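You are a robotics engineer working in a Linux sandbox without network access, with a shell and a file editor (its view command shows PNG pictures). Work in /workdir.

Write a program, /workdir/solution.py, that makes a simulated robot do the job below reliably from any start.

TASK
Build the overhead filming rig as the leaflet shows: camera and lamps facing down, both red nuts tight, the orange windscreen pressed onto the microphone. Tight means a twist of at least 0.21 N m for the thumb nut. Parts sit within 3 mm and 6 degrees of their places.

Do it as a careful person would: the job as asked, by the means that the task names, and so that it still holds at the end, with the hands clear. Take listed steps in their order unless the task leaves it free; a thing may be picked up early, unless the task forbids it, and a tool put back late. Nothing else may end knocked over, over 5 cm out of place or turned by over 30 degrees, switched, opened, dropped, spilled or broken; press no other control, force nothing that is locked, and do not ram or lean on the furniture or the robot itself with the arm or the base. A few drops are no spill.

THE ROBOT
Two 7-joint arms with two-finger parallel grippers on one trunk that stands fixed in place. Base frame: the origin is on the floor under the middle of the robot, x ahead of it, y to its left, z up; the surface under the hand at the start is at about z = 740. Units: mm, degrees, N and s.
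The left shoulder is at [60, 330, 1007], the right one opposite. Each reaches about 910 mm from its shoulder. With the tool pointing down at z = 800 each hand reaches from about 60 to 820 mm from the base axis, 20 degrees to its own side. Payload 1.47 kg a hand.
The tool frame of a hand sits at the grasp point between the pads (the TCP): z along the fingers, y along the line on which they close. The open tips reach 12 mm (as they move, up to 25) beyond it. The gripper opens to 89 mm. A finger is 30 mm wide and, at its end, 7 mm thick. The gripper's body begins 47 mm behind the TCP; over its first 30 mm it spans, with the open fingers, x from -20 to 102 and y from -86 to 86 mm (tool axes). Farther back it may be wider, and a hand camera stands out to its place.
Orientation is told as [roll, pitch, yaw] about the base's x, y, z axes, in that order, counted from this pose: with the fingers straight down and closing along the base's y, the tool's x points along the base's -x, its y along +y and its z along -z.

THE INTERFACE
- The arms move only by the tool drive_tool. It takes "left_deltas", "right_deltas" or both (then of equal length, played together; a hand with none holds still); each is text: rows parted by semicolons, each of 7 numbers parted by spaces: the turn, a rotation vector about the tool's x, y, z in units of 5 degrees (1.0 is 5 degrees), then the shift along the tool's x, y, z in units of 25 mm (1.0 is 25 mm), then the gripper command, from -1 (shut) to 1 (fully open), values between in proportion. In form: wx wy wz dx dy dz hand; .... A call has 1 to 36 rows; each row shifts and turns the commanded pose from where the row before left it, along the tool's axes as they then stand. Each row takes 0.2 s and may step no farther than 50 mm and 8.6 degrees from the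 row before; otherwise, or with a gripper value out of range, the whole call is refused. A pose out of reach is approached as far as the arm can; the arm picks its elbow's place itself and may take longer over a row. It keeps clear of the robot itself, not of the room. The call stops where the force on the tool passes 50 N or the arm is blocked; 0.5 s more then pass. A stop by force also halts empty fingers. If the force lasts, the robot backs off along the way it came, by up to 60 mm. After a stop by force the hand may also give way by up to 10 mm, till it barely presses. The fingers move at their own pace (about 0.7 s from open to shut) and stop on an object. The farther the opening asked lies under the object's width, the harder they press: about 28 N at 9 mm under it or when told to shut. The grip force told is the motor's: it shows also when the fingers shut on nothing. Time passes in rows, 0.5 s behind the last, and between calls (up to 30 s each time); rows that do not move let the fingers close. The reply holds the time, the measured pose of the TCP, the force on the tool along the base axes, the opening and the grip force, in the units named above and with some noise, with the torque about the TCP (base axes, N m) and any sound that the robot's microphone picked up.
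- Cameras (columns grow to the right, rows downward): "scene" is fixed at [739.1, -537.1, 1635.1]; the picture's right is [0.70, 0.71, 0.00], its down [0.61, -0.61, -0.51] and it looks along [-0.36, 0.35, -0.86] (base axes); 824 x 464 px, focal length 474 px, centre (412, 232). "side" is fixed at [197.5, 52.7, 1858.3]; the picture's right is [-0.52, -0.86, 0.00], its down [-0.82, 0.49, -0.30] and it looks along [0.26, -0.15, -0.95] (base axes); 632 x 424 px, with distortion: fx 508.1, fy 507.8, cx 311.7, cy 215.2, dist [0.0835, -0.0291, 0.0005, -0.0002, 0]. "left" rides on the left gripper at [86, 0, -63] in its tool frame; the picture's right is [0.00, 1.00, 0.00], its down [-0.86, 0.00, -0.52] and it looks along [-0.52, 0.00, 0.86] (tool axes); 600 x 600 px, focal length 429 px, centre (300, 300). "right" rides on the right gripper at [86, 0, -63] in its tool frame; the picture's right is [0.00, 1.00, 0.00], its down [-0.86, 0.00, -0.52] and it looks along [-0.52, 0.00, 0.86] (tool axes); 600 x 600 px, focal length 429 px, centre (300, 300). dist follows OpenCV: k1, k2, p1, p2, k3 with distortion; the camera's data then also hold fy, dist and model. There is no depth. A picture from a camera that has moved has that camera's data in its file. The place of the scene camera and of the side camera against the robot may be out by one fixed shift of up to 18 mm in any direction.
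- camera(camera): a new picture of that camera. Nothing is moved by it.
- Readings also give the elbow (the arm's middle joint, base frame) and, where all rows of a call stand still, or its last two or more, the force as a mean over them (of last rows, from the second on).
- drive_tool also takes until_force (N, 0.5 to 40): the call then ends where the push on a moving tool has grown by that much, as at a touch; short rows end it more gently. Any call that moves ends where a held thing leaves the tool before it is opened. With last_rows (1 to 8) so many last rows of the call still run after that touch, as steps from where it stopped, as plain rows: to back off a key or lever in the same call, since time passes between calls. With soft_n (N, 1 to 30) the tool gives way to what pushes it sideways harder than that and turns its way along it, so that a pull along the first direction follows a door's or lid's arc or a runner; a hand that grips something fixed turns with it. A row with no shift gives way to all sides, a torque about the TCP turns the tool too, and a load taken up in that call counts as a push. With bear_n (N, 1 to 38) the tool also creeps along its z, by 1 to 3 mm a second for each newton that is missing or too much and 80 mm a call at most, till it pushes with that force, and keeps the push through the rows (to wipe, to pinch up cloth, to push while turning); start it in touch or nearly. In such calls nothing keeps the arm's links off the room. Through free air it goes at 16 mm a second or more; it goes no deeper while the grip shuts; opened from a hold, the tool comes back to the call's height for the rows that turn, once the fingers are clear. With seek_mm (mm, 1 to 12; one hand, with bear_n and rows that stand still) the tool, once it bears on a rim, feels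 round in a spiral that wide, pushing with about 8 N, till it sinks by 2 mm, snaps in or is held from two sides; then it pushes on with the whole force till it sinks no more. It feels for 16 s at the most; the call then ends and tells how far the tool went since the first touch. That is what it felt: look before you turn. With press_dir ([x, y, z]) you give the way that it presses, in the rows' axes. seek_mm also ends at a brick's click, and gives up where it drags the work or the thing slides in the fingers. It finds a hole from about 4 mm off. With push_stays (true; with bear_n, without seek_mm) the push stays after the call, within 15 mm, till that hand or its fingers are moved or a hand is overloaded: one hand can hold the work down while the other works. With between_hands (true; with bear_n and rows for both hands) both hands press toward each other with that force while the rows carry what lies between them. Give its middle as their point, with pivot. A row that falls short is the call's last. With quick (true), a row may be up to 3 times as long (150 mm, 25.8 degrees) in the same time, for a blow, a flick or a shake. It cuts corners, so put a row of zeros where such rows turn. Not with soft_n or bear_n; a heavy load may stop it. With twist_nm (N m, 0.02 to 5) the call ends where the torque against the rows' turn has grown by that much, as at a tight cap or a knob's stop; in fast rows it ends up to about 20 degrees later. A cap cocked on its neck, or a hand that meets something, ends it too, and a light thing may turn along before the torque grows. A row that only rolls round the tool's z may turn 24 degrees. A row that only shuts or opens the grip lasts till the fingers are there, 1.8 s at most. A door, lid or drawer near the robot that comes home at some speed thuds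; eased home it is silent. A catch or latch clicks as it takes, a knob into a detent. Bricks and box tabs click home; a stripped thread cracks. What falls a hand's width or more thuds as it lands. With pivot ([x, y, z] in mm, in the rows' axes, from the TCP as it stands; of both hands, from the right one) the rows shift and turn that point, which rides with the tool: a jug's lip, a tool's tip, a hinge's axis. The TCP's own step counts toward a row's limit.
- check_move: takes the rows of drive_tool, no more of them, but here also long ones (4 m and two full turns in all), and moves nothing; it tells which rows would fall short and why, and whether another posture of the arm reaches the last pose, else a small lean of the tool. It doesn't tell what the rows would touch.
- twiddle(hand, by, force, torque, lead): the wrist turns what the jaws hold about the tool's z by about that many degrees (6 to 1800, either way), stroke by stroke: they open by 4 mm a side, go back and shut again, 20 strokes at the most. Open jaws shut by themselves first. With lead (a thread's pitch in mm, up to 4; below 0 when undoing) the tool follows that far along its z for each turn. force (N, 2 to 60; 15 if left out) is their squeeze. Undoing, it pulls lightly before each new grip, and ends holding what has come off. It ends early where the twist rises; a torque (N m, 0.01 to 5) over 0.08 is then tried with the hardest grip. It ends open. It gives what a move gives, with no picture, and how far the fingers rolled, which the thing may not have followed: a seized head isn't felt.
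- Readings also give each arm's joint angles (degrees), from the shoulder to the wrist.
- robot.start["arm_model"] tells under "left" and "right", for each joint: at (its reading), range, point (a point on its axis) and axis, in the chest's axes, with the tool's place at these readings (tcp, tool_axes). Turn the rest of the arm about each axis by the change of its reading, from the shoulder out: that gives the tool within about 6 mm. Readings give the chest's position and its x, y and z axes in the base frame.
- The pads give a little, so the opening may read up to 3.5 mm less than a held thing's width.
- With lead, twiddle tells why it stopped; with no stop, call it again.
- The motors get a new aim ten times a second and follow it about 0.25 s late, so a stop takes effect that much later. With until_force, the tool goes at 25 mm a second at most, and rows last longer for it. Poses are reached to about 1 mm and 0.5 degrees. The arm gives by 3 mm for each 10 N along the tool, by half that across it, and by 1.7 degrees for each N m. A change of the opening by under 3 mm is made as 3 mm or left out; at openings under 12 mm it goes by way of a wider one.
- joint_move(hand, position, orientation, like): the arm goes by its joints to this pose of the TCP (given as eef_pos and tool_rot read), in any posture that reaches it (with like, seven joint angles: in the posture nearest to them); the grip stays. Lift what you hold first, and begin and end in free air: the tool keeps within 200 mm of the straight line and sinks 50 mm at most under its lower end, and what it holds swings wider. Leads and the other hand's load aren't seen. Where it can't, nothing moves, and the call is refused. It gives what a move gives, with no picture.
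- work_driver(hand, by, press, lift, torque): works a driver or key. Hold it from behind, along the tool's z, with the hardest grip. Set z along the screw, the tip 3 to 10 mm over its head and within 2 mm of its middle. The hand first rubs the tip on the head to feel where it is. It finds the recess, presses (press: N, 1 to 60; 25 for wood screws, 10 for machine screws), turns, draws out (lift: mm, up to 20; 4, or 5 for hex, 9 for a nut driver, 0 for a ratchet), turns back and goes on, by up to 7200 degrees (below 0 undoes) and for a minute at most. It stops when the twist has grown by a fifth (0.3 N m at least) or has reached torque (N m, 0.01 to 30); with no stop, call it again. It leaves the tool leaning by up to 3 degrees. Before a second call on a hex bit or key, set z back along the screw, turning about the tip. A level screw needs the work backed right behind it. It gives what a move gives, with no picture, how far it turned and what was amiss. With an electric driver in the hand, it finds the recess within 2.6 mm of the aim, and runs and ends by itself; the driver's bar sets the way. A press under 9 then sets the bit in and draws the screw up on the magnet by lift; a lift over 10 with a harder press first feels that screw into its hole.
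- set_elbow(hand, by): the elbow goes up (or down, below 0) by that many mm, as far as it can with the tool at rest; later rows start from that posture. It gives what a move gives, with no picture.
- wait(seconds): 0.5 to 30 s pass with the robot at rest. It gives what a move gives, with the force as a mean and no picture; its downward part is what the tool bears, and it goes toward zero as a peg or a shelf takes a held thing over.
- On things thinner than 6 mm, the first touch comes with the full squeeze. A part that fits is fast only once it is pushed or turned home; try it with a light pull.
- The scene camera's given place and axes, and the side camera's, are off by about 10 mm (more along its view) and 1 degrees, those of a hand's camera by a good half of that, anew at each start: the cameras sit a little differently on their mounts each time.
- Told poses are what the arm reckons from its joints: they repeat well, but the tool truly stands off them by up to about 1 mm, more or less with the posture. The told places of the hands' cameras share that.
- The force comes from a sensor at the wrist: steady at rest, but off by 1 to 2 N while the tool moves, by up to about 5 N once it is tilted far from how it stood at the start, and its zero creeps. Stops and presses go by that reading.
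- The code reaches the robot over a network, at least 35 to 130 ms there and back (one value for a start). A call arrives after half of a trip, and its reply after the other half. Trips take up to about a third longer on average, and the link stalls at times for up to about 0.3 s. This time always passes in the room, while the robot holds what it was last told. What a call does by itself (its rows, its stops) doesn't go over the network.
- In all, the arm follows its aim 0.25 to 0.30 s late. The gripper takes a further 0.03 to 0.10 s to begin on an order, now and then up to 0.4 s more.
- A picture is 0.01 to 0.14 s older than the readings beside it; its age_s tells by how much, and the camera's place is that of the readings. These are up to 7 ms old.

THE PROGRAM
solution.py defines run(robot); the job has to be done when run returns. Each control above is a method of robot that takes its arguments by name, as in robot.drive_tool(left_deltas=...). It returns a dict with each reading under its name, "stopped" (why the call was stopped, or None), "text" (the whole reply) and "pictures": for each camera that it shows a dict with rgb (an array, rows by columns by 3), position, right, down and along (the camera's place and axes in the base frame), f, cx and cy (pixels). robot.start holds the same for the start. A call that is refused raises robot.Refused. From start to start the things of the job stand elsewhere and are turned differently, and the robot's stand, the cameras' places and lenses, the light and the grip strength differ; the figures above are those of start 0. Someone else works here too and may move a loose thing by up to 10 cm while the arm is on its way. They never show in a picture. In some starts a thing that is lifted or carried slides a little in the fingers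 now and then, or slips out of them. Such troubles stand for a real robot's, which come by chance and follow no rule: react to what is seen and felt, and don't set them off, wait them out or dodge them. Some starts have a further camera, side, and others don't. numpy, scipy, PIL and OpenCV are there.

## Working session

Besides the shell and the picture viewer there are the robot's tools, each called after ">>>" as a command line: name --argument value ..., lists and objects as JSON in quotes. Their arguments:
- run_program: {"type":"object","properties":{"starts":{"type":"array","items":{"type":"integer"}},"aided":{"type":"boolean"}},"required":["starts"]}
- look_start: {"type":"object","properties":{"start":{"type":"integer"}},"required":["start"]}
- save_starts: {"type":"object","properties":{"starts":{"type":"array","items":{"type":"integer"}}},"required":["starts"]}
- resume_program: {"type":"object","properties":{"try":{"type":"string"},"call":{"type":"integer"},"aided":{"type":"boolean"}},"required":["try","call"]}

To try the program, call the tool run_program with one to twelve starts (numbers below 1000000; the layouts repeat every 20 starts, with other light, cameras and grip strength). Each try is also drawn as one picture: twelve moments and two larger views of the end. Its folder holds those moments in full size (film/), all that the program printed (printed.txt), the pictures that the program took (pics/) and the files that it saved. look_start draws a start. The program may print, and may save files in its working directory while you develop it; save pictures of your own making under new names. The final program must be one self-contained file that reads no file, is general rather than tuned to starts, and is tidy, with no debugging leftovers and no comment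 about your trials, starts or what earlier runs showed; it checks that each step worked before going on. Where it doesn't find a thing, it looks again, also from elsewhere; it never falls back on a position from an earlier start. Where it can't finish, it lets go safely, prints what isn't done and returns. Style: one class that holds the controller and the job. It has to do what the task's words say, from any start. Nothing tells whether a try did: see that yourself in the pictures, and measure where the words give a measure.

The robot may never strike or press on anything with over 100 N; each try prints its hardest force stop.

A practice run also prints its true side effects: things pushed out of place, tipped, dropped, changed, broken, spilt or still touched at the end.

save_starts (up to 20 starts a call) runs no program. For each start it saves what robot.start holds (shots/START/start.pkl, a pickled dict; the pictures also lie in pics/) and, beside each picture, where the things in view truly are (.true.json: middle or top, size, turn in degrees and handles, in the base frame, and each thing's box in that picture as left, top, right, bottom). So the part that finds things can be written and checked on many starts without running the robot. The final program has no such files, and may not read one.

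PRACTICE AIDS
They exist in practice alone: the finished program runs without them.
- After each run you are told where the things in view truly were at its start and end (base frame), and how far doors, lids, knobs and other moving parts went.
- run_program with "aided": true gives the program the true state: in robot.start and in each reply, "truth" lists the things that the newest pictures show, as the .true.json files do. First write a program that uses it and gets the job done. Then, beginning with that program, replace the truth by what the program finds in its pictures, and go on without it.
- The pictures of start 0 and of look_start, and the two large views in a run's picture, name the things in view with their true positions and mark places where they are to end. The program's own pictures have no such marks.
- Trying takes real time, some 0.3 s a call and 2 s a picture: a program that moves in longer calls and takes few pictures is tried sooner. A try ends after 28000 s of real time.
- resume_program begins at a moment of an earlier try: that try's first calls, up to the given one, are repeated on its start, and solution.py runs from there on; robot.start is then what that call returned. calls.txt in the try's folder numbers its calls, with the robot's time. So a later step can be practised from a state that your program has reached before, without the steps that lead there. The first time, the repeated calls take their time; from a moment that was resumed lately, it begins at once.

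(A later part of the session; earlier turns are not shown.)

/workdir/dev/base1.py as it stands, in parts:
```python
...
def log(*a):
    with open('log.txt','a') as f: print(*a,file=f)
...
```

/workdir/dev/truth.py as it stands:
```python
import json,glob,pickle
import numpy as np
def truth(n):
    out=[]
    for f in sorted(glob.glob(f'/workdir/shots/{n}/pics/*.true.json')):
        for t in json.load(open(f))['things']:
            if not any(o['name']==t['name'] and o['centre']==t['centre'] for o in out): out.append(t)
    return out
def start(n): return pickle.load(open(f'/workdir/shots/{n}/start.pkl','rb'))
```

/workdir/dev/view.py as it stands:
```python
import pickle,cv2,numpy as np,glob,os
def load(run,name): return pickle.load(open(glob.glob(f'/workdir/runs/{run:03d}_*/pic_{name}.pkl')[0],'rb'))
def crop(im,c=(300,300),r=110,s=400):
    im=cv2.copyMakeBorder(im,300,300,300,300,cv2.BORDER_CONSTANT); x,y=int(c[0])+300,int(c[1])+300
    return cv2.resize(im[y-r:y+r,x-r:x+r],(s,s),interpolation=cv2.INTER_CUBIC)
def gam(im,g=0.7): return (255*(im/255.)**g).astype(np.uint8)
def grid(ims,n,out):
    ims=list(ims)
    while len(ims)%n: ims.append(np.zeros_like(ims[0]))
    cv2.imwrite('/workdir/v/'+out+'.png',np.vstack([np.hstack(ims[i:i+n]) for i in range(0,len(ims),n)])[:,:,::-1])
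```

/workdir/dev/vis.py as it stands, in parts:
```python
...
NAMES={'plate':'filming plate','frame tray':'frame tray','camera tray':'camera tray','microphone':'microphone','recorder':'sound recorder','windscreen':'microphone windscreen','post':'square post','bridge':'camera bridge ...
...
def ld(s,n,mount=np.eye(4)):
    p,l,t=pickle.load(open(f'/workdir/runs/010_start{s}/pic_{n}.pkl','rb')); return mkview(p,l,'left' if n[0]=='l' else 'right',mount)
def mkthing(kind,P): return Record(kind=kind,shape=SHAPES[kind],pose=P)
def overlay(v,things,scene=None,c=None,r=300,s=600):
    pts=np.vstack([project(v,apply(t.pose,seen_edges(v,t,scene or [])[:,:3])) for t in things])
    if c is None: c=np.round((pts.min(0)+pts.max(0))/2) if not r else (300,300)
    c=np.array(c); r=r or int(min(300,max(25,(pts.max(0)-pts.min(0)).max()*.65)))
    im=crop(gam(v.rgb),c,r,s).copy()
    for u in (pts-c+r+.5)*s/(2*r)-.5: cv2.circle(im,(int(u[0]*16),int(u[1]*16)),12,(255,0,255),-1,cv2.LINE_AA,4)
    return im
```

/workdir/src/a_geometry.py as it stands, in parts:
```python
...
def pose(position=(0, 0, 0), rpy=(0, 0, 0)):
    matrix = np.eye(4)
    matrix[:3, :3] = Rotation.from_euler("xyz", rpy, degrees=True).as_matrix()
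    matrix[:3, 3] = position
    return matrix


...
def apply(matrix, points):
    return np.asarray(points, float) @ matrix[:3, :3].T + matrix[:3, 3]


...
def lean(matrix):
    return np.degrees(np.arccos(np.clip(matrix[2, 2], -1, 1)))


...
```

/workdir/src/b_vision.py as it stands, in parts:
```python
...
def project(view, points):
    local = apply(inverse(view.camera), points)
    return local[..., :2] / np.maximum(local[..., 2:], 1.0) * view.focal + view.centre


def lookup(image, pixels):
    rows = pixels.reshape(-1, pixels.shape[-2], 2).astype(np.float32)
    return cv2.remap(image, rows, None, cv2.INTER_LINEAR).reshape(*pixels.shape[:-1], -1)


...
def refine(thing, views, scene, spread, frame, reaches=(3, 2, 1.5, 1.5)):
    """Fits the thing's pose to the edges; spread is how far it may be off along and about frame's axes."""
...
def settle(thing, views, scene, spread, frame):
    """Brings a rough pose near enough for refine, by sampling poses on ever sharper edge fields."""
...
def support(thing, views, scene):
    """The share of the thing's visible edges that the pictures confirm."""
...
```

```bash
cd /workdir; cat >> dev/vis.py <<'E'
import functools
@functools.lru_cache(None)
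def truth(s):
    out=[]
    for f in glob.glob(f'/workdir/runs/010_start{s}/pic_*.pkl'):
        for t in pickle.load(open(f,'rb'))[2]:
            if not any(o['name']==t['name'] and np.linalg.norm(np.subtract(o['centre'],t['centre']))<5 for o in out): out.append(t)
    return out
E
time python3 /tmp/a.py | sort -s -k2,2 | cut -c1-200
```

```text
1 battery 1 #0 0.68 [-0.7  0.6  1.4] col[ 0.23 -0.68  0.24] | bad 0.35 0.3s
3 battery 1 #0 0.74 [ 0.3 -0.8  0.6] col[ 0.25 -0.66  0.28] | bad 0.36 0.5s
6 battery 1 #0 0.67 [0.6 0.3 2.1] col[ 0.23 -0.68  0.39] | bad 0.39 0.4s
8 battery 1 #0 0.74 [-0.5  0.9  1.1] col[ 0.23 -0.78  0.4 ] | bad 0.40 0.4s
11 battery 1 #0 0.71 [0.3 0.6 0.6] col[ 0.25 -0.8   0.37] | bad 0.46 0.4s
17 battery 1 #0 0.73 [-0.1 -0.6  0.6] col[ 0.2  -0.73  0.39] | bad 0.47 0.4s
18 battery 1 #0 0.72 [-0.   1.2  0. ] col[ 0.2  -0.69  0.3 ] | bad 0.41 0.4s
25 battery 1 #0 0.62 [ 0.6 -2.2  0.4] col[ 0.26 -0.75  0.38] | bad 0.37 0.4s
1 camera tray 1 #0 0.78 [-0.6  0.4 -0.4] col[ 0.   -0.05  0.6 ] | bad 0.00 2.4s
1 camera 1 #0 0.68 [-0.9  0.5 -0.1] col[-0.01 -0.01  0.36] | bad 0.30 0.6s
3 camera tray 1 #0 0.68 [ 0.9 -0.6  0.6] col[ 0.   -0.05  0.7 ] | bad 0.00 2.3s
3 camera 1 #0 0.59 [ 0.6 -0.5 -1.5] col[ 0.01 -0.01  0.39] | bad 0.35 0.7s
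6 camera tray 1 #0 0.47 [   2.1    2.8 -179.9] col[-0.01 -0.05  0.71] | bad 0.00 2.3s
6 camera 1 #0 0.60 [ 0.3  0.8 -0.4] col[-0.01 -0.01  0.47] | bad 0.25 0.7s
8 camera tray 1 #0 0.76 [-1.5  0.8 -0.4] col[-0.01 -0.05  0.69] | bad 0.00 2.4s
8 camera 1 #0 0.68 [-0.8  0.9 -0.3] col[-0.02 -0.01  0.48] | bad 0.24 0.6s
11 camera tray 1 #0 0.43 [   0.9    0.7 -180. ] col[ 0.   -0.05  0.54] | bad 0.00 2.4s
11 camera 1 #0 0.70 [-0.6  0.8  0.1] col[-0.   -0.01  0.3 ] | bad 0.38 0.7s
17 camera tray 1 #0 0.44 [  0.2   0.3 180. ] col[ 0.01 -0.04  0.62] | bad 0.00 2.4s
17 camera 1 #0 0.69 [ 0.4 -0.2 -0.4] col[-0.   -0.01  0.41] | bad 0.35 0.6s
18 camera tray 1 #0 0.73 [-0.4  1.7  0.1] col[-0.   -0.04  0.61] | bad 0.00 2.1s
18 camera 1 #0 0.70 [0.1 1.  0. ] col[-0.01  0.    0.38] | bad 0.43 0.6s
25 camera tray 1 #0 0.57 [ 1.1 -0.9  0.3] col[ 0.   -0.05  0.59] | bad 0.00 2.3s
25 camera 1 #0 0.57 [ 0.5 -1.9  0. ] col[-0.01  0.    0.35] | bad 0.19 0.6s
1 diffuser 2 #0 0.84 [-0.5  0.2  0. ] col[ 0.04 -0.07  0.5 ] #1 0.85 [-0.4  0.1 -0. ] col[ 0.03 -0.06  0.53] | bad 0.32 0.3s
3 diffuser 2 #0 0.85 [ 0.2 -1.1  0. ] col[ 0.03 -0.08  0.54] #1 0.85 [-0.2 -1.   0. ] col[ 0.04 -0.08  0.5 ] | bad 0.28 0.3s
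6 diffuser 2 #0 0.85 [ 0.2  1.6 -0. ] col[ 0.02 -0.08  0.71] #1 0.83 [ 0.5  1.4 -0. ] col[ 0.02 -0.06  0.62] | bad 0.29 0.3s
8 diffuser 2 #0 0.87 [-1.5  0.5 -0. ] col[ 0.02 -0.08  0.68] #1 0.90 [-1.5  0.4  0. ] col[ 0.01 -0.06  0.7 ] | bad 0.35 0.3s
11 diffuser 2 #0 0.84 [ 0.3  0.3 -0. ] col[ 0.04 -0.08  0.42] #1 0.83 [ 0.2  0.3 -0. ] col[ 0.04 -0.07  0.47] | bad 0.29 0.3s
17 diffuser 2 #0 0.87 [ 0.3 -0.2  0. ] col[ 0.04 -0.04  0.6 ] #1 0.88 [ 0.1 -0.3 -0. ] col[ 0.03 -0.06  0.59] | bad 0.29 0.3s
18 diffuser 2 #0 0.84 [-0.6  1.4 -0. ] col[ 0.01 -0.06  0.56] #1 0.86 [-0.2  1.4  0. ] col[ 0.02 -0.07  0.57] | bad 0.23 0.3s
25 diffuser 2 #0 0.83 [ 0.2 -0.9 -0. ] col[ 0.03 -0.08  0.52] #1 0.82 [ 0.1 -0.8  0. ] col[ 0.05 -0.07  0.5 ] | bad 0.26 0.3s
1 frame tray 1 #0 0.61 [ 1.  -0.1  0.4] col[ 0.04 -0.02  0.31] | bad 0.00 2.4s
3 frame tray 1 #0 0.51 [-0.1 -0.8  0.3] col[0.02 0.02 0.34] | bad 0.00 2.1s
6 frame tray 1 #0 0.50 [0.5 0.  0.6] col[ 0.03 -0.04  0.46] | bad 0.00 2.3s
8 frame tray 1 #0 0.21 [ -0.1  -0.3 180. ] col[ 0.04 -0.04  0.43] | bad 0.00 2.4s
11 frame tray 1 #0 0.21 [  -0.4   -1.5 -179.7] col[ 0.02 -0.04  0.67] | bad 0.00 2.4s
17 frame tray 1 #0 0.51 [ 0.2 -0.1  0.1] col[0.01 0.01 0.31] | bad 0.00 2.4s
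18 frame tray 1 #0 0.18 [  0.6   0.5 179.4] col[ 0.03 -0.01  0.34] | bad 0.00 2.4s
25 frame tray 1 #0 0.52 [0.8 0.4 0.4] col[ 0.04 -0.03  0.54] | bad 0.00 2.2s
1 lamp 2 #2 0.79 [-0.6 -0.1 -0. ] col[-0.01 -0.03  0.05] #3 0.79 [-0.4 -0.1 -0. ] col[-0.   -0.03  0.09] | bad 0.36 0.3s
3 lamp 2 #2 0.78 [ 0.2 -0.5 -0. ] col[ 0.   -0.04  0.2 ] #3 0.78 [-0.3 -0.6 -0. ] col[ 0.02 -0.04  0.12] | bad 0.40 0.3s
6 lamp 2 #2 0.71 [ 0.5  1.2 -0. ] col[-0.01 -0.04  0.14] #3 0.73 [1.3 1.5 0. ] col[ 0.01 -0.03  0.16] | bad 0.32 0.3s
8 lamp 2 #2 0.78 [-2.   1.5 -0. ] col[-0.01 -0.04  0.15] #3 0.74 [-1.9  1.1 -0. ] col[-0.   -0.03  0.17] | bad 0.47 0.3s
11 lamp 2 #2 0.79 [ 0.2  0.7 -0. ] col[-0.01 -0.04  0.03] #3 0.75 [0.1 0.6 0. ] col[ 0.02 -0.04 -0.05] | bad 0.44 0.3s
17 lamp 2 #2 0.80 [ 0.1  0.1 -0. ] col[ 0.   -0.04  0.1 ] #3 0.77 [0.2 0.  0. ] col[ 0.   -0.03  0.09] | bad 0.45 0.3s
18 lamp 2 #2 0.77 [-0.6  1.1 -0. ] col[ 0.   -0.02  0.07] #3 0.72 [-0.1  0.8 -0. ] col[ 0.03 -0.04  0.06] | bad 0.39 0.2s
25 lamp 2 #2 0.73 [-0.1 -0.3  0. ] col[-0.01 -0.05  0.03] #3 0.67 [-0.2 -0.4  0. ] col[ 0.02 -0.02 -0.1 ] | bad 0.42 0.3s
1 microphone 1 | bad 0.19 0.3s
3 microphone 1 | bad 0.18 0.3s
6 microphone 1 | bad 0.14 0.3s
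8 microphone 1 #5 0.29 [-1.7  2.1  0. ] col[-0.   -0.02 -0.23] | bad 0.13 0.3s
11 microphone 1 | bad 0.21 0.3s
17 microphone 1 | bad 0.18 0.3s
18 microphone 1 #1 0.36 [-3.   1.2  0. ] col[ 0.01 -0.01 -0.2 ] | bad 0.14 0.3s
25 microphone 1 #4 0.26 [ 1.5 -0.6 -0. ] col[ 0.03 -0.03 -0.05] | bad 0.16 0.2s
1 nut 2 #0 0.84 [ 0.3  0.  -0. ] col[ 0.75 -0.13 -0.18] #1 0.89 [ 0.9  0.6 -0. ] col[ 0.79 -0.13 -0.21] | bad 0.64 0.3s
3 nut 2 #0 0.81 [ 0.4 -0.4  0. ] col[ 0.78 -0.11 -0.24] #1 0.89 [ 0.2 -0.6  0. ] col[ 0.71 -0.1  -0.17] | bad 0.64 0.3s
6 nut 2 #0 0.90 [ 0.1  0.2 -0. ] col[ 0.68 -0.09 -0.09] #2 0.84 [-0.1  0.5 -0. ] col[ 0.73 -0.11 -0.21] | bad 0.71 0.3s
8 nut 2 #0 0.87 [-0.6  0.5  0. ] col[ 0.72 -0.12 -0.11] #1 0.88 [-0.4  0.5 -0. ] col[ 0.75 -0.14 -0.18] | bad 0.78 0.3s
11 nut 2 #0 0.86 [-1.3  0.2 -0. ] col[ 0.69 -0.14  0.01] #1 0.86 [-2.3  0.4  0. ] col[ 0.76 -0.15 -0.02] | bad 0.75 0.3s
17 nut 2 #0 0.88 [-0.   0.4 -0. ] col[ 0.68 -0.09 -0.13] #1 0.88 [ 0.1  0.5 -0. ] col[ 0.7  -0.07 -0.11] | bad 0.63 0.3s
18 nut 2 #0 0.89 [-0.3  0.2 -0. ] col[ 0.74 -0.1  -0.23] #1 0.88 [-1.   0.4 -0. ] col[ 0.73 -0.13 -0.2 ] | bad 0.78 0.2s
25 nut 2 #0 0.85 [ 0.   0.8 -0. ] col[ 0.74 -0.12 -0.07] #1 0.84 [0.  0.8 0. ] col[ 0.77 -0.13 -0.14] | bad 0.65 0.2s
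1 post 2 #0 0.65 [1.4 0.5 0.5] col[ 0.08 -0.09  0.18] #2 0.64 [0.8 0.5 0.1] col[ 0.04 -0.06  0.21] | bad 0.19 0.5s
3 post 2 #0 0.64 [ 0.5 -0.9  0.1] col[ 0.09 -0.1   0.23] #1 0.66 [ 0.6 -0.8  0.3] col[ 0.02 -0.05  0.26] | bad 0.09 0.5s
6 post 2 #1 0.65 [-0.6  0.4  0.8] col[ 0.03 -0.07  0.35] | bad 0.16 0.4s
8 post 2 #1 0.63 [-0.2 -0.2 -0.4] col[ 0.06 -0.09  0.21] #5 0.57 [-0.4 -0.1 -0.6] col[ 0.04 -0.08  0.26] | bad 0.21 0.5s
11 post 2 #0 0.68 [-1.3 -2.2  0.1] col[ 0.01 -0.05  0.24] #1 0.68 [-0.4 -2.6  1.1] col[ 0.01 -0.05  0.28] | bad 0.13 0.5s
17 post 2 #0 0.72 [ 0.5  0.2 -0.4] col[ 0.08 -0.07  0.23] #1 0.65 [ 0.3  0.  -0.2] col[ 0.04 -0.05  0.29] | bad 0.09 0.5s
18 post 2 #0 0.68 [-0.8  0.4 -0.9] col[ 0.06 -0.06  0.12] #2 0.59 [-0.2  0.4 -0.7] col[ 0.04 -0.06  0.17] | bad 0.09 0.5s
25 post 2 #0 0.60 [0.7 0.5 1. ] col[ 0.06 -0.07  0.32] #1 0.61 [-0.   0.3 -1.5] col[ 0.07 -0.07  0.28] | bad 0.09 0.5s
1 recorder 1 #1 0.69 [-0.3 -0.5 -0.4] col[-0.24 -0.23  0.47] | bad 0.30 0.5s
3 recorder 1 #0 0.71 [ 0.8 -1.1  0.6] col[-0.24 -0.24  0.56] | bad 0.32 0.6s
6 recorder 1 #0 0.65 [1.2 1.1 0.4] col[-0.24 -0.24  0.55] | bad 0.59 0.6s
8 recorder 1 #0 0.76 [-1.4  1.2 -0.3] col[-0.29 -0.23  0.56] | bad 0.41 0.6s
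11 recorder 1 #0 0.68 [ 0.6 -0.2 -0.3] col[-0.22 -0.23  0.44] | bad 0.29 0.6s
17 recorder 1 #0 0.77 [ 0.2 -0.9 -0.3] col[-0.25 -0.22  0.49] | bad 0.42 0.6s
18 recorder 1 #0 0.74 [ 0.2  1.1 -0.7] col[-0.28 -0.24  0.39] | bad 0.32 0.6s
25 recorder 1 #0 0.57 [ 1.4 -1.3 -0.4] col[-0.23 -0.23  0.45] | bad 0.26 0.5s
1 windscreen 1 #0 0.67 [0.7 0.2 0. ] col[ 0.52 -0.68  0.14] | bad 0.32 0.3s
3 windscreen 1 #2 0.61 [ 0.6 -0.9 -0. ] col[ 0.53 -0.67  0.15] | bad 0.36 0.3s
6 windscreen 1 #0 0.67 [-0.2  0.1  0. ] col[ 0.49 -0.63  0.22] | bad 0.40 0.3s
8 windscreen 1 #0 0.74 [-0.3  0.1  0. ] col[ 0.52 -0.64  0.19] | bad 0.42 0.3s
11 windscreen 1 #0 0.78 [-1.3 -1.  -0. ] col[ 0.5  -0.65  0.3 ] | bad 0.48 0.3s
17 windscreen 1 #0 0.69 [ 0.5 -0.1 -0. ] col[ 0.51 -0.67  0.23] | bad 0.37 0.3s
18 windscreen 1 #0 0.76 [-0.1  0.6 -0. ] col[ 0.52 -0.64  0.11] | bad 0.46 0.3s
25 windscreen 1 #0 0.63 [ 0.9  0.4 -0. ] col[ 0.5  -0.66  0.3 ] | bad 0.34 0.3s
real	1m8.232s
user	1m7.288s
sys	0m1.401s
```

```bash
cd /workdir; cat > /tmp/a.py <<'E'
exec(open('/workdir/dev/vis.py').read())
M=pickle.load(open('dev/mounts2.pkl','rb')); S=pickle.load(open('dev/scenes.pkl','rb'))
ims=[]
for s in (1,3,6,8,11,17,18,25):
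    h='l'; vs=[ld(s,f'{h}{n}',M[s,h][0]) for n in (4,5,6)]; scene=[mkthing(*x) for x in S[s,h]]
    v=ld(s,h+'1',M[s,h][0]); grey=np.median(lookup(v.image,project(v,apply(M[s,h][1],np.c_[np.linspace(-80,80,50),np.full(50,50),np.zeros(50)]))),0)
    T=[t for t in truth(s) if t['name']==NAMES['bridge']][0]; t0=time.time()
    plane=np.stack(np.meshgrid(np.arange(250,850,3.),np.arange(100,750,3.),[762.]),-1)[:,:,0]
    cols=[np.log((lookup(v.image,project(v,plane))+1)/grey) for v in vs]; ch=[c[...,[0,2]]-c[...,1:2] for c in cols]
    blue=np.any([(c[...,1]-c[...,0]>.45) for c in ch],0)
    n,lab,st,_=cv2.connectedComponentsWithStats(blue.astype(np.uint8)); k=1+st[1:,4].argmax(); pts=plane[lab==k]
    (cx,cy),(a,b),ang=cv2.minAreaRect(pts[:,:2].astype(np.float32)); ang+=90*(b>a)
    print(s,'blob',round(cx),round(cy),round(a),round(b),round(ang),'col',np.median(ch[2][lab==k],0),np.percentile(ch[2][lab==k],[10,90],axis=0).ravel(),'wood',np.median(ch[1][100:,-30:].reshape(-1,2),0),T)
    res=[]
    for roll in (0,-25,25):
        th=mkthing('bridge',pose((cx,cy,752),(roll,0,ang))); settle(th,vs,scene,[8,6,7,10,4,3],th.pose); refine(th,vs,scene,[3,3,3,4,2,2],th.pose)
        res.append((support(th,vs,scene),th)); print('   ',round(res[-1][0],2),apply(th.pose,[0,0,8.5]),Rotation.from_matrix(th.pose[:3,:3]).as_euler('xyz',degrees=True),round(lean(th.pose),1),round(time.time()-t0,1))
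    th=max(res,key=lambda r:r[0])[1]; ims.append(overlay(vs[2],[th],scene,r=0,s=500))
grid(ims,4,'out')
E
time python3 /tmp/a.py | cut -c1-290
```

```text
1 blob 492 565 56 282 141 col [-0.53  0.43] [-0.57  0.23 -0.17  0.46] wood [ 0.26 -0.41] {'name': 'camera bridge', 'centre': [489.0, 567.0, 761.0], 'size': [286.0, 54.0, 17.0], 'yaw': -40.0, 'tilt': 6, 'foot_top_z': [740.0, 782.0]}
    0.83 [490.07 568.03 761.13] [  4.57   4.36 139.72] 6.3 0.3
    0.83 [490.06 567.99 761.18] [  4.21   4.37 139.7 ] 6.1 0.7
    0.83 [490.06 568.02 761.16] [  4.62   4.35 139.72] 6.3 1.0
3 blob 496 449 59 287 170 col [-0.57  0.48] [-0.62  0.25 -0.15  0.49] wood [ 0.24 -0.38] {'name': 'camera bridge', 'centre': [496.0, 448.0, 764.0], 'size': [286.0, 54.0, 17.0], 'yaw': -10.0, 'tilt': 1, 'foot_top_z': [754.0, 774.0]}
    0.72 [496.18 447.8  764.14] [ -0.12   0.64 169.86] 0.7 0.3
    0.72 [496.17 447.71 764.14] [ -0.91   0.64 169.85] 1.1 0.6
    0.72 [496.2  447.85 764.09] [  0.74   0.62 169.87] 1.0 1.0
6 blob 628 307 57 288 151 col [-0.56  0.45] [-0.63  0.22 -0.15  0.46] wood [ 0.02 -0.03] {'name': 'camera bridge', 'centre': [628.0, 309.0, 763.0], 'size': [286.0, 54.0, 17.0], 'yaw': -30.0, 'tilt': 5, 'foot_top_z': [747.0, 778.0]}
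    0.75 [627.16 309.2  761.94] [  4.39   2.19 149.96] 4.9 0.3
    0.74 [627.09 309.13 762.03] [  3.65   2.19 149.95] 4.3 0.7
    0.75 [627.18 309.24 761.88] [  4.68   2.21 149.96] 5.2 1.0
8 blob 553 351 294 50 1 col [-0.55  0.42] [-0.62  0.22 -0.18  0.45] wood [ 0.05 -0.06] {'name': 'camera bridge', 'centre': [552.0, 353.0, 761.0], 'size': [286.0, 54.0, 17.0], 'yaw': 1.0, 'tilt': 30, 'foot_top_z': [740.0, 782.0]}
    0.75 [551.9  353.03 760.68] [-29.94  -0.11   1.19] 29.9 0.3
    0.74 [551.91 353.03 760.68] [-29.97  -0.11   1.2 ] 30.0 0.7
    0.45 [551.98 351.46 758.18] [-17.16  -0.62   1.26] 17.2 1.0
11 blob 673 381 283 52 86 col [-0.55  0.42] [-0.62 -0.02  0.    0.46] wood [ 0.24 -0.4 ] {'name': 'camera bridge', 'centre': [678.0, 382.0, 757.0], 'size': [286.0, 54.0, 17.0], 'yaw': -94.0, 'tilt': 19, 'foot_top_z': [740.0, 774.0]}
    0.78 [676.6  379.65 757.22] [19.33  0.07 85.7 ] 19.3 0.3
    0.52 [675.58 379.75 756.38] [ 2.18 -0.02 85.66] 2.2 0.6
    0.78 [676.56 379.65 757.32] [19.52  0.04 85.69] 19.5 0.9
17 blob 566 340 287 59 2 col [-0.56  0.45] [-0.62  0.18 -0.13  0.47] wood [ 0.07 -0.03] {'name': 'camera bridge', 'centre': [566.0, 339.0, 764.0], 'size': [286.0, 54.0, 17.0], 'yaw': 1.0, 'tilt': 2, 'foot_top_z': [754.0, 775.0]}
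    0.81 [565.89 339.2  764.55] [-2.03 -0.24  1.49] 2.0 0.3
    0.81 [565.88 339.2  764.55] [-2.07 -0.25  1.48] 2.1 0.6
    0.81 [565.89 339.22 764.51] [-1.8  -0.23  1.49] 1.8 0.9
18 blob 575 452 55 287 177 col [-0.57  0.46] [-0.65  0.22 -0.16  0.48] wood [ 0.24 -0.4 ] {'name': 'camera bridge', 'centre': [575.0, 453.0, 763.0], 'size': [286.0, 54.0, 17.0], 'yaw': 178.0, 'tilt': 5, 'foot_top_z': [752.0, 774.0]}
    0.78 [574.89 453.39 762.94] [  4.84   0.13 177.53] 4.8 0.3
    0.79 [574.91 453.01 762.09] [ -2.71   0.11 177.52] 2.7 0.6
    0.78 [574.89 453.42 762.9 ] [  5.06   0.14 177.53] 5.1 0.9
25 blob 559 456 56 289 158 col [-0.54  0.44] [-0.6   0.22 -0.12  0.46] wood [ 0.25 -0.4 ] {'name': 'camera bridge', 'centre': [556.0, 458.0, 761.0], 'size': [286.0, 54.0, 17.0], 'yaw': 158.0, 'tilt': 9, 'foot_top_z': [740.0, 782.0]}
    0.74 [557.09 458.54 760.57] [  9.2    3.42 157.52] 9.8 0.3
    0.65 [556.92 458.13 760.2 ] [  5.45   3.42 157.5 ] 6.4 0.7
    0.74 [557.09 458.55 760.51] [  9.36   3.42 157.53] 10.0 1.0
real	0m10.133s
user	0m10.112s
sys	0m0.192s
```

View /workdir/v/out.png

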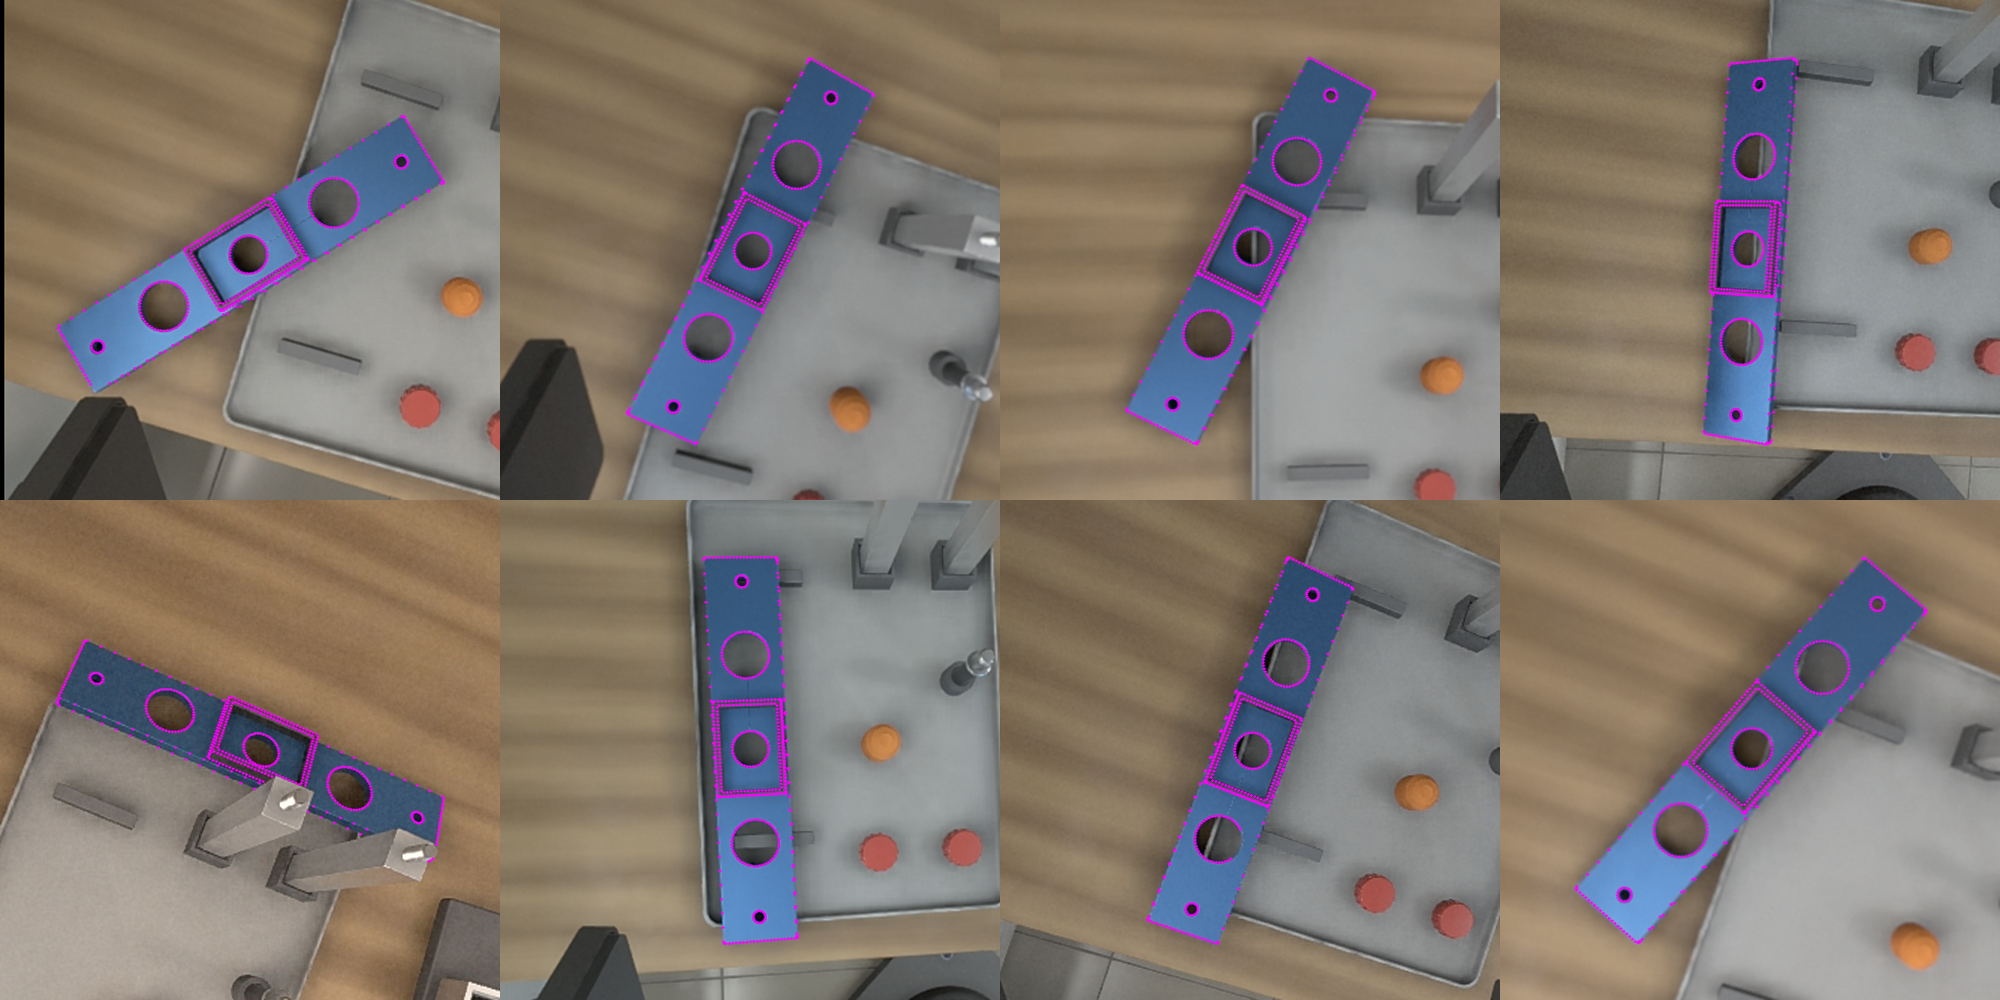

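```bash
cd /workdir; cat > /tmp/a.py <<'E'
import sys; sys.path.insert(0,'dev')
from truth import *
s=start(1); print({k:v for k,v in s.items() if k not in('pictures','text','arm_model')}); print(s['arm_model'])
for n in range(20):
    s=start(n); print(n,s['left_eef_pos'],s['left_tool_rot'],s['right_eef_pos'],s['right_tool_rot'],s['chest position'])
E
python3 /tmp/a.py; grep -h "" runs/009_start0/log.txt | sed -n 1,24p | cut -c1-260
```

```text
{'stopped': None, 'time': 0.0, 'left_eef_pos': [454.1, 244.8, 988.9], 'left_tool_rot': [-0.1, -0.1, -0.2], 'left_contact_force': [0.0, 0.0, 0.0], 'left_ft_torque': [0.0, 0.0, 0.0], 'left_gripper_width': 88.8, 'left_finger_force': 0.0, 'left_joint angles': [79.6, -28.4, -58.0, 126.4, -25.1, 71.3, -146.7], 'left_elbow': [83.1, 450.8, 1278.0], 'right_eef_pos': [365.9, -139.5, 1080.8], 'right_tool_rot': [0.0, 0.0, 0.1], 'right_contact_force': [0.0, 0.0, 0.0], 'right_ft_torque': [0.0, 0.0, 0.0], 'right_gripper_width': 88.8, 'right_finger_force': 0.1, 'right_joint angles': [60.0, -25.1, -22.0, 120.5, -9.2, 83.1, -139.0], 'right_elbow': [37.0, -409.0, 1293.0], 'chest position': [-0.1, -0.0, 1007.0], 'chest axes': [[1.0, 0.0004, 0.0], [-0.0004, 1.0, 0.0], [0.0, 0.0, 1.0]]}
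{'left': {'at': [79.56, -28.42, -57.98, 126.36, -25.12, 71.34, -146.72], 'range': [[-175.0, 175.0], [-116.0, 118.0], [-175.0, 175.0], [-3.0, 181.0], [-175.0, 175.0], [-95.0, 178.0], [-175.0, 175.0]], 'point': [[60.0, 330.0, 0.0], [60.0, 330.0, 0.0], [34.7, 467.1, 257.7], [82.9, 451.1, 270.9], [390.6, 287.2, 228.5], [390.6, 287.2, 228.5], [454.1, 245.1, 131.6]], 'axis': [[0.0, 0.0, -1.0], [0.9834, 0.1813, 0.0], [0.0863, -0.468, -0.8795], [0.3862, 0.8295, -0.4035], [-0.7907, 0.523, 0.3182], [0.5513, 0.8343, -0.0012], [-0.001, 0.002, 1.0]], 'slides': [False, False, False, False, False, False, False], 'tcp': [454.2, 244.8, -18.2], 'tool_axes': [[-1.0, 0.0031, -0.001], [0.0031, 1.0, -0.002], [0.001, -0.002, -1.0]]}, 'right': {'at': [60.04, -25.08, -22.01, 120.5, -9.25, 83.08, -139.0], 'range': [[-175.0, 175.0], [-116.0, 118.0], [-175.0, 175.0], [-3.0, 181.0], [-175.0, 175.0], [-95.0, 178.0], [-175.0, 175.0]], 'point': [[60.0, -330.0, 0.0], [60.0, -330.0, 0.0], [-2.0, -437.6, 265.4], [37.0, -409.2, 286.0], [308.5, -189.2, 320.5], [308.5, -189.2, 320.5], [365.8, -139.4, 223.4]], 'axis': [[0.0, 0.0, 1.0], [-0.8664, 0.4994, 0.0], [-0.2117, -0.3673, 0.9057], [-0.6337, 0.7571, 0.1589], [0.7485, 0.652, -0.121], [-0.6568, 0.754, -0.0007], [0.0001, -0.0008, -1.0]], 'slides': [False, False, False, False, False, False, False], 'tcp': [365.9, -139.5, 73.7], 'tool_axes': [[-1.0, -0.0011, -0.0001], [-0.0011, 1.0, -0.0008], [0.0001, -0.0008, -1.0]]}}
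0 [520.7, 21.3, 1052.7] [0.1, 0.0, 0.2] [399.5, -355.1, 1061.1] [0.0, 0.0, 0.0] [0.0, 0.1, 1007.0]
1 [454.1, 244.8, 988.9] [-0.1, -0.1, -0.2] [365.9, -139.5, 1080.8] [0.0, 0.0, 0.1] [-0.1, -0.0, 1007.0]
2 [418.9, 196.5, 1013.0] [0.1, 0.0, 0.0] [432.3, -166.0, 1068.3] [0.0, -0.1, 0.0] [-0.1, 0.0, 1007.1]
3 [444.0, 130.0, 1031.7] [0.0, 0.0, 0.0] [400.1, -232.3, 1040.1] [0.0, -0.1, 0.0] [0.0, -0.2, 1006.9]
4 [461.9, -27.9, 1033.6] [0.0, 0.0, 0.1] [394.7, -359.9, 1050.6] [0.0, 0.0, 0.0] [0.1, -0.1, 1007.1]
5 [381.0, 90.4, 1085.2] [0.0, 0.0, 0.1] [412.2, -328.2, 1089.7] [0.0, 0.1, 0.0] [-0.0, -0.0, 1007.1]
6 [388.7, 44.8, 1082.1] [0.0, 0.0, 0.0] [454.8, -476.7, 1053.3] [0.0, -0.1, 0.1] [-0.1, -0.0, 1007.0]
7 [435.0, 157.9, 1055.4] [0.0, 0.0, 0.0] [415.1, -204.1, 1070.1] [0.0, 0.0, 0.0] [0.1, -0.1, 1006.7]
8 [454.3, 88.7, 1049.8] [0.0, 0.0, 0.0] [354.6, -296.9, 1089.8] [-0.1, 0.0, 0.1] [0.0, 0.1, 1007.0]
9 [384.6, 72.0, 1066.1] [0.0, 0.0, 0.0] [433.7, -361.3, 1039.6] [0.0, 0.0, 0.0] [-0.1, -0.1, 1007.0]
10 [428.7, 175.4, 1034.1] [-0.1, -0.1, -0.1] [432.1, -251.5, 1058.3] [0.0, 0.0, 0.0] [0.0, 0.2, 1007.1]
11 [378.0, 98.4, 1080.0] [0.0, 0.1, -0.1] [426.5, -179.1, 1025.1] [0.0, 0.0, 0.1] [0.1, -0.2, 1007.0]
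12 [455.6, 80.9, 990.0] [0.0, 0.0, 0.0] [462.7, -361.1, 1025.9] [0.0, 0.0, 0.1] [0.1, -0.0, 1006.8]
13 [426.4, 180.1, 1067.1] [0.0, 0.0, 0.1] [463.4, -242.6, 997.6] [0.0, 0.1, 0.0] [0.1, 0.0, 1007.0]
14 [451.7, 102.3, 996.7] [0.0, -0.1, 0.0] [429.5, -270.6, 1083.4] [-0.1, 0.1, 0.1] [-0.1, -0.1, 1007.1]
15 [595.8, 238.8, 990.0] [0.0, 0.0, 0.1] [400.9, -231.6, 1091.7] [0.0, -0.2, -0.1] [0.1, -0.0, 1006.8]
16 [431.2, 168.9, 1065.1] [0.0, 0.0, 0.0] [551.2, -309.7, 1023.1] [0.0, 0.0, 0.0] [0.0, 0.0, 1007.1]
17 [462.6, 0.8, 1081.1] [0.0, 0.0, 0.1] [432.2, -344.8, 1019.0] [0.0, 0.0, 0.0] [-0.1, -0.2, 1007.0]
18 [441.1, 139.6, 1057.3] [0.0, 0.0, 0.0] [311.5, -641.6, 1023.6] [0.1, 0.1, 0.0] [-0.1, -0.0, 1007.0]
19 [455.9, 81.9, 1015.9] [-0.1, -0.1, 0.1] [470.7, -275.0, 1027.3] [0.0, -0.1, -0.1] [-0.1, 0.0, 1006.8]
jump [ 330. -400. 1120.] like [-15. -37.   0. 124.   0.  93. -15.] r t 4.1 [329.9, -400.1, 1119.8] [0.0, 0.2, -180.0] F [-0.1, -0.2, -0.1] T [0.03, -0.02, 0.0] w 88.8 0.0 J [-12, -37, -1, 124, 0, 92, -13] 
jump [ 431.8  143.9 1060. ] like [ 27. -12.   0. 115.   0.  78. -63.] l t 6.4 [431.3, 143.9, 1059.4] [-0.1, -0.1, 90.1] F [0.3, -0.1, -0.2] T [0.02, 0.04, 0.0] w 88.8 0.0 J [25, -12, 1, 114, 0, 77, -63] 
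hand28 l t 7.7 [431.3, 144.0, 1059.7] [-0.1, -0.1, 90.1] F [0.2, 0.0, 0.2] T [0.01, 0.03, 0.0] w 27.5 0.0 J [25, -12, 1, 114, 0, 77, -63] 
move err [-0.3  0.4  0.1] [ 0.1 -0.1  0.1] l t 9.7 [431.5, 144.3, 873.5] [-0.1, -0.1, 90.1] F [-0.2, 0.1, 0.0] T [-0.01, -0.03, 0.0] w 27.5 0.1 J [25, -2, 1, 136, 0, 46, -63] 
move err [-0.4  0.3  0.5] [ 0.1 -0.1  0.1] l t 11.4 [431.4, 144.2, 833.9] [-0.1, -0.1, 90.1] F [-0.2, 0.0, 0.1] T [-0.01, -0.02, 0.0] w 27.5 0.0 J [24, 2, 1, 138, 0, 39, -63] 
hand0 l t 12.5 [431.5, 144.2, 834.0] [-0.1, -0.1, 90.1] F [0.0, -0.1, 0.2] T [0.01, -0.01, 0.01] w 12.0 28.0 J [24, 2, 1, 138, 0, 39, -63] 
move err [0.1 0.2 0.3] [ 0.1 -0.1  0.1] l t 14.0 [431.9, 144.1, 868.7] [-0.1, -0.1, 90.1] F [0.2, 0.0, -0.3] T [0.0, 0.03, 0.0] w 12.0 27.6 J [24, -2, 1, 136, 0, 45, -63] 
move err [-0.5 -0.2  0.4] [ 0.1 -0.1  0.1] l t 15.8 [431.3, 143.7, 1060.4] [-0.1, -0.1, 90.1] F [0.0, -0.3, -0.4] T [0.04, 0.0, 0.0] w 12.0 27.6 J [24, -12, 2, 114, 0, 77, -63] 
jump [ 345.6   35.4 1060. ] like [ 46. -13.   0. 116.   0.  78. -14.] l t 17.6 [346.2, 35.3, 1060.1] [0.0, 0.0, 119.9] F [-0.1, -0.3, -0.3] T [0.05, -0.02, 0.0] w 12.0 27.8 J [47, -13, -1, 115, 0, 77, -13] 
move err [ 0.3  0.2 -0.1] [ 0.1  0.  -0.2] l t 19.6 [345.9, 35.6, 879.3] [0.0, -0.1, 119.8] F [-0.1, -0.4, -0.3] T [0.05, -0.01, -0.01] w 12.0 28.3 J [46, -4, 0, 137, 0, 47, -14] 
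expected z 845.3781208709839
move err [ 1.  -1.3  6.5] [-0.1 -0.2 -0.2] l t 23.2 [346.6, 34.1, 845.9] [-0.1, 0.2, 119.8] F [-0.2, 0.5, 1.1] T [0.02, 0.04, 0.0] w 12.0 27.3 J [45, 0, 0, 139, 0, 40, -14] stopped in row 14 (left hand): the force on the tool changed by as much as was asked; t
hand24 l t 24.3 [346.6, 34.2, 845.8] [-0.1, 0.1, 119.8] F [0.0, 0.1, -0.3] T [-0.02, 0.0, 0.0] w 23.5 0.0 J [45, 0, 0, 139, 0, 40, -14] 
move err [-0.1 -0.2 -0.2] [0. 0. 0.] l t 25.7 [345.5, 35.2, 895.2] [-0.1, 0.2, 119.8] F [-0.1, -0.3, -0.2] T [0.04, -0.01, 0.0] w 23.5 0.0 J [45, -5, 0, 136, 0, 49, -14] 
move err [ 0.9 -0.1 -0.4] [0. 0. 0.] l t 27.3 [346.5, 35.3, 1059.6] [-0.1, 0.2, 119.8] F [0.1, -0.1, -0.5] T [0.01, 0.01, 0.01] w 23.5 0.1 J [44, -13, 1, 116, 0, 77, -14] 
jump [ 330.  400. 1120.] like [-15. -37.   0. 124.   0.  93. -15.] l t 29.4 [329.9, 400.6, 1120.4] [0.2, 0.1, -179.9] F [0.2, 0.1, -0.3] T [-0.02, 0.02, 0.0] w 23.5 0.0 J [-13, -37, 0, 124, 0, 92, -14] 
jump [ 447.5 -441.  1060. ] like [-16. -15.   0. 117.   0.  78. -21.] r t 30.6 [447.7, -441.1, 1059.9] [-0.2, 0.0, -175.2] F [-0.1, 0.3, 0.2] T [-0.03, -0.03, -0.01] w 88.8 0.1 J [-14, -14, -1, 116, 0, 77, -20] 
hand36 r t 31.8 [447.6, -441.0, 1060.0] [-0.2, 0.1, -175.2] F [-0.3, -0.1, 0.1] T [0.02, -0.05, -0.01] w 36.0 0.1 J [-14, -14, -1, 117, 0, 77, -20] 
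move err [-0.4 -0.3  0.2] [0.2 0.  0.2] r t 34.0 [447.1, -441.3, 831.2] [-0.2, 0.0, -175.2] F [-0.5, -0.2, 0.2] T [0.03, -0.07, 0.0] w 36.0 0.1 J [-13, 0, -2, 141, 0, 38, -21] 
move err [-0.1  0.  -0.3] [0.2 0.  0.2] r t 35.6 [447.4, -441.0, 790.7] [-0.2, 0.0, -175.2] F [-0.4, 0.1, 0.4] T [0.0, -0.07, 0.0] w 36.0 0.0 J [-13, 6, -2, 142, 0, 30, -21] 
hand0 r t 37.0 [447.4, -441.0, 790.8] [-0.2, 0.1, -175.2] F [-0.1, 0.1, 0.3] T [-0.01, -0.03, -0.01] w 20.0 27.9 J [-13, 6, -2, 142, 0, 30, -21] 
move err [-0.4  0.  -0.3] [0.2 0.  0.2] r t 38.5 [447.1, -441.0, 825.7] [-0.2, 0.0, -175.2] F [-0.4, -0.3, -0.7] T [0.04, -0.06, -0.01] w 20.0 27.8 J [-13, 1, -2, 141, 0, 37, -21] 
move err [-0.3 -0.6  0.4] [0.2 0.  0.2] r t 40.5 [447.2, -441.6, 1060.4] [-0.2, 0.0, -175.2] F [-0.1, -0.2, -0.8] T [0.04, -0.03, -0.01] w 20.0 27.3 J [-13, -14, -2, 117, 0, 77, -20] 
jump [ 539.2   48.3 1060. ] like [38. 30.  0. 61.  0. 89. 34.] r t 43.1 [539.7, 46.7, 1059.7] [0.0, -0.1, -176.2] F [0.2, 0.2, -0.7] T [-0.03, 0.03, -0.01] w 20.0 27.6 J [37, 29, 0, 61, 0, 88, 34] 
```

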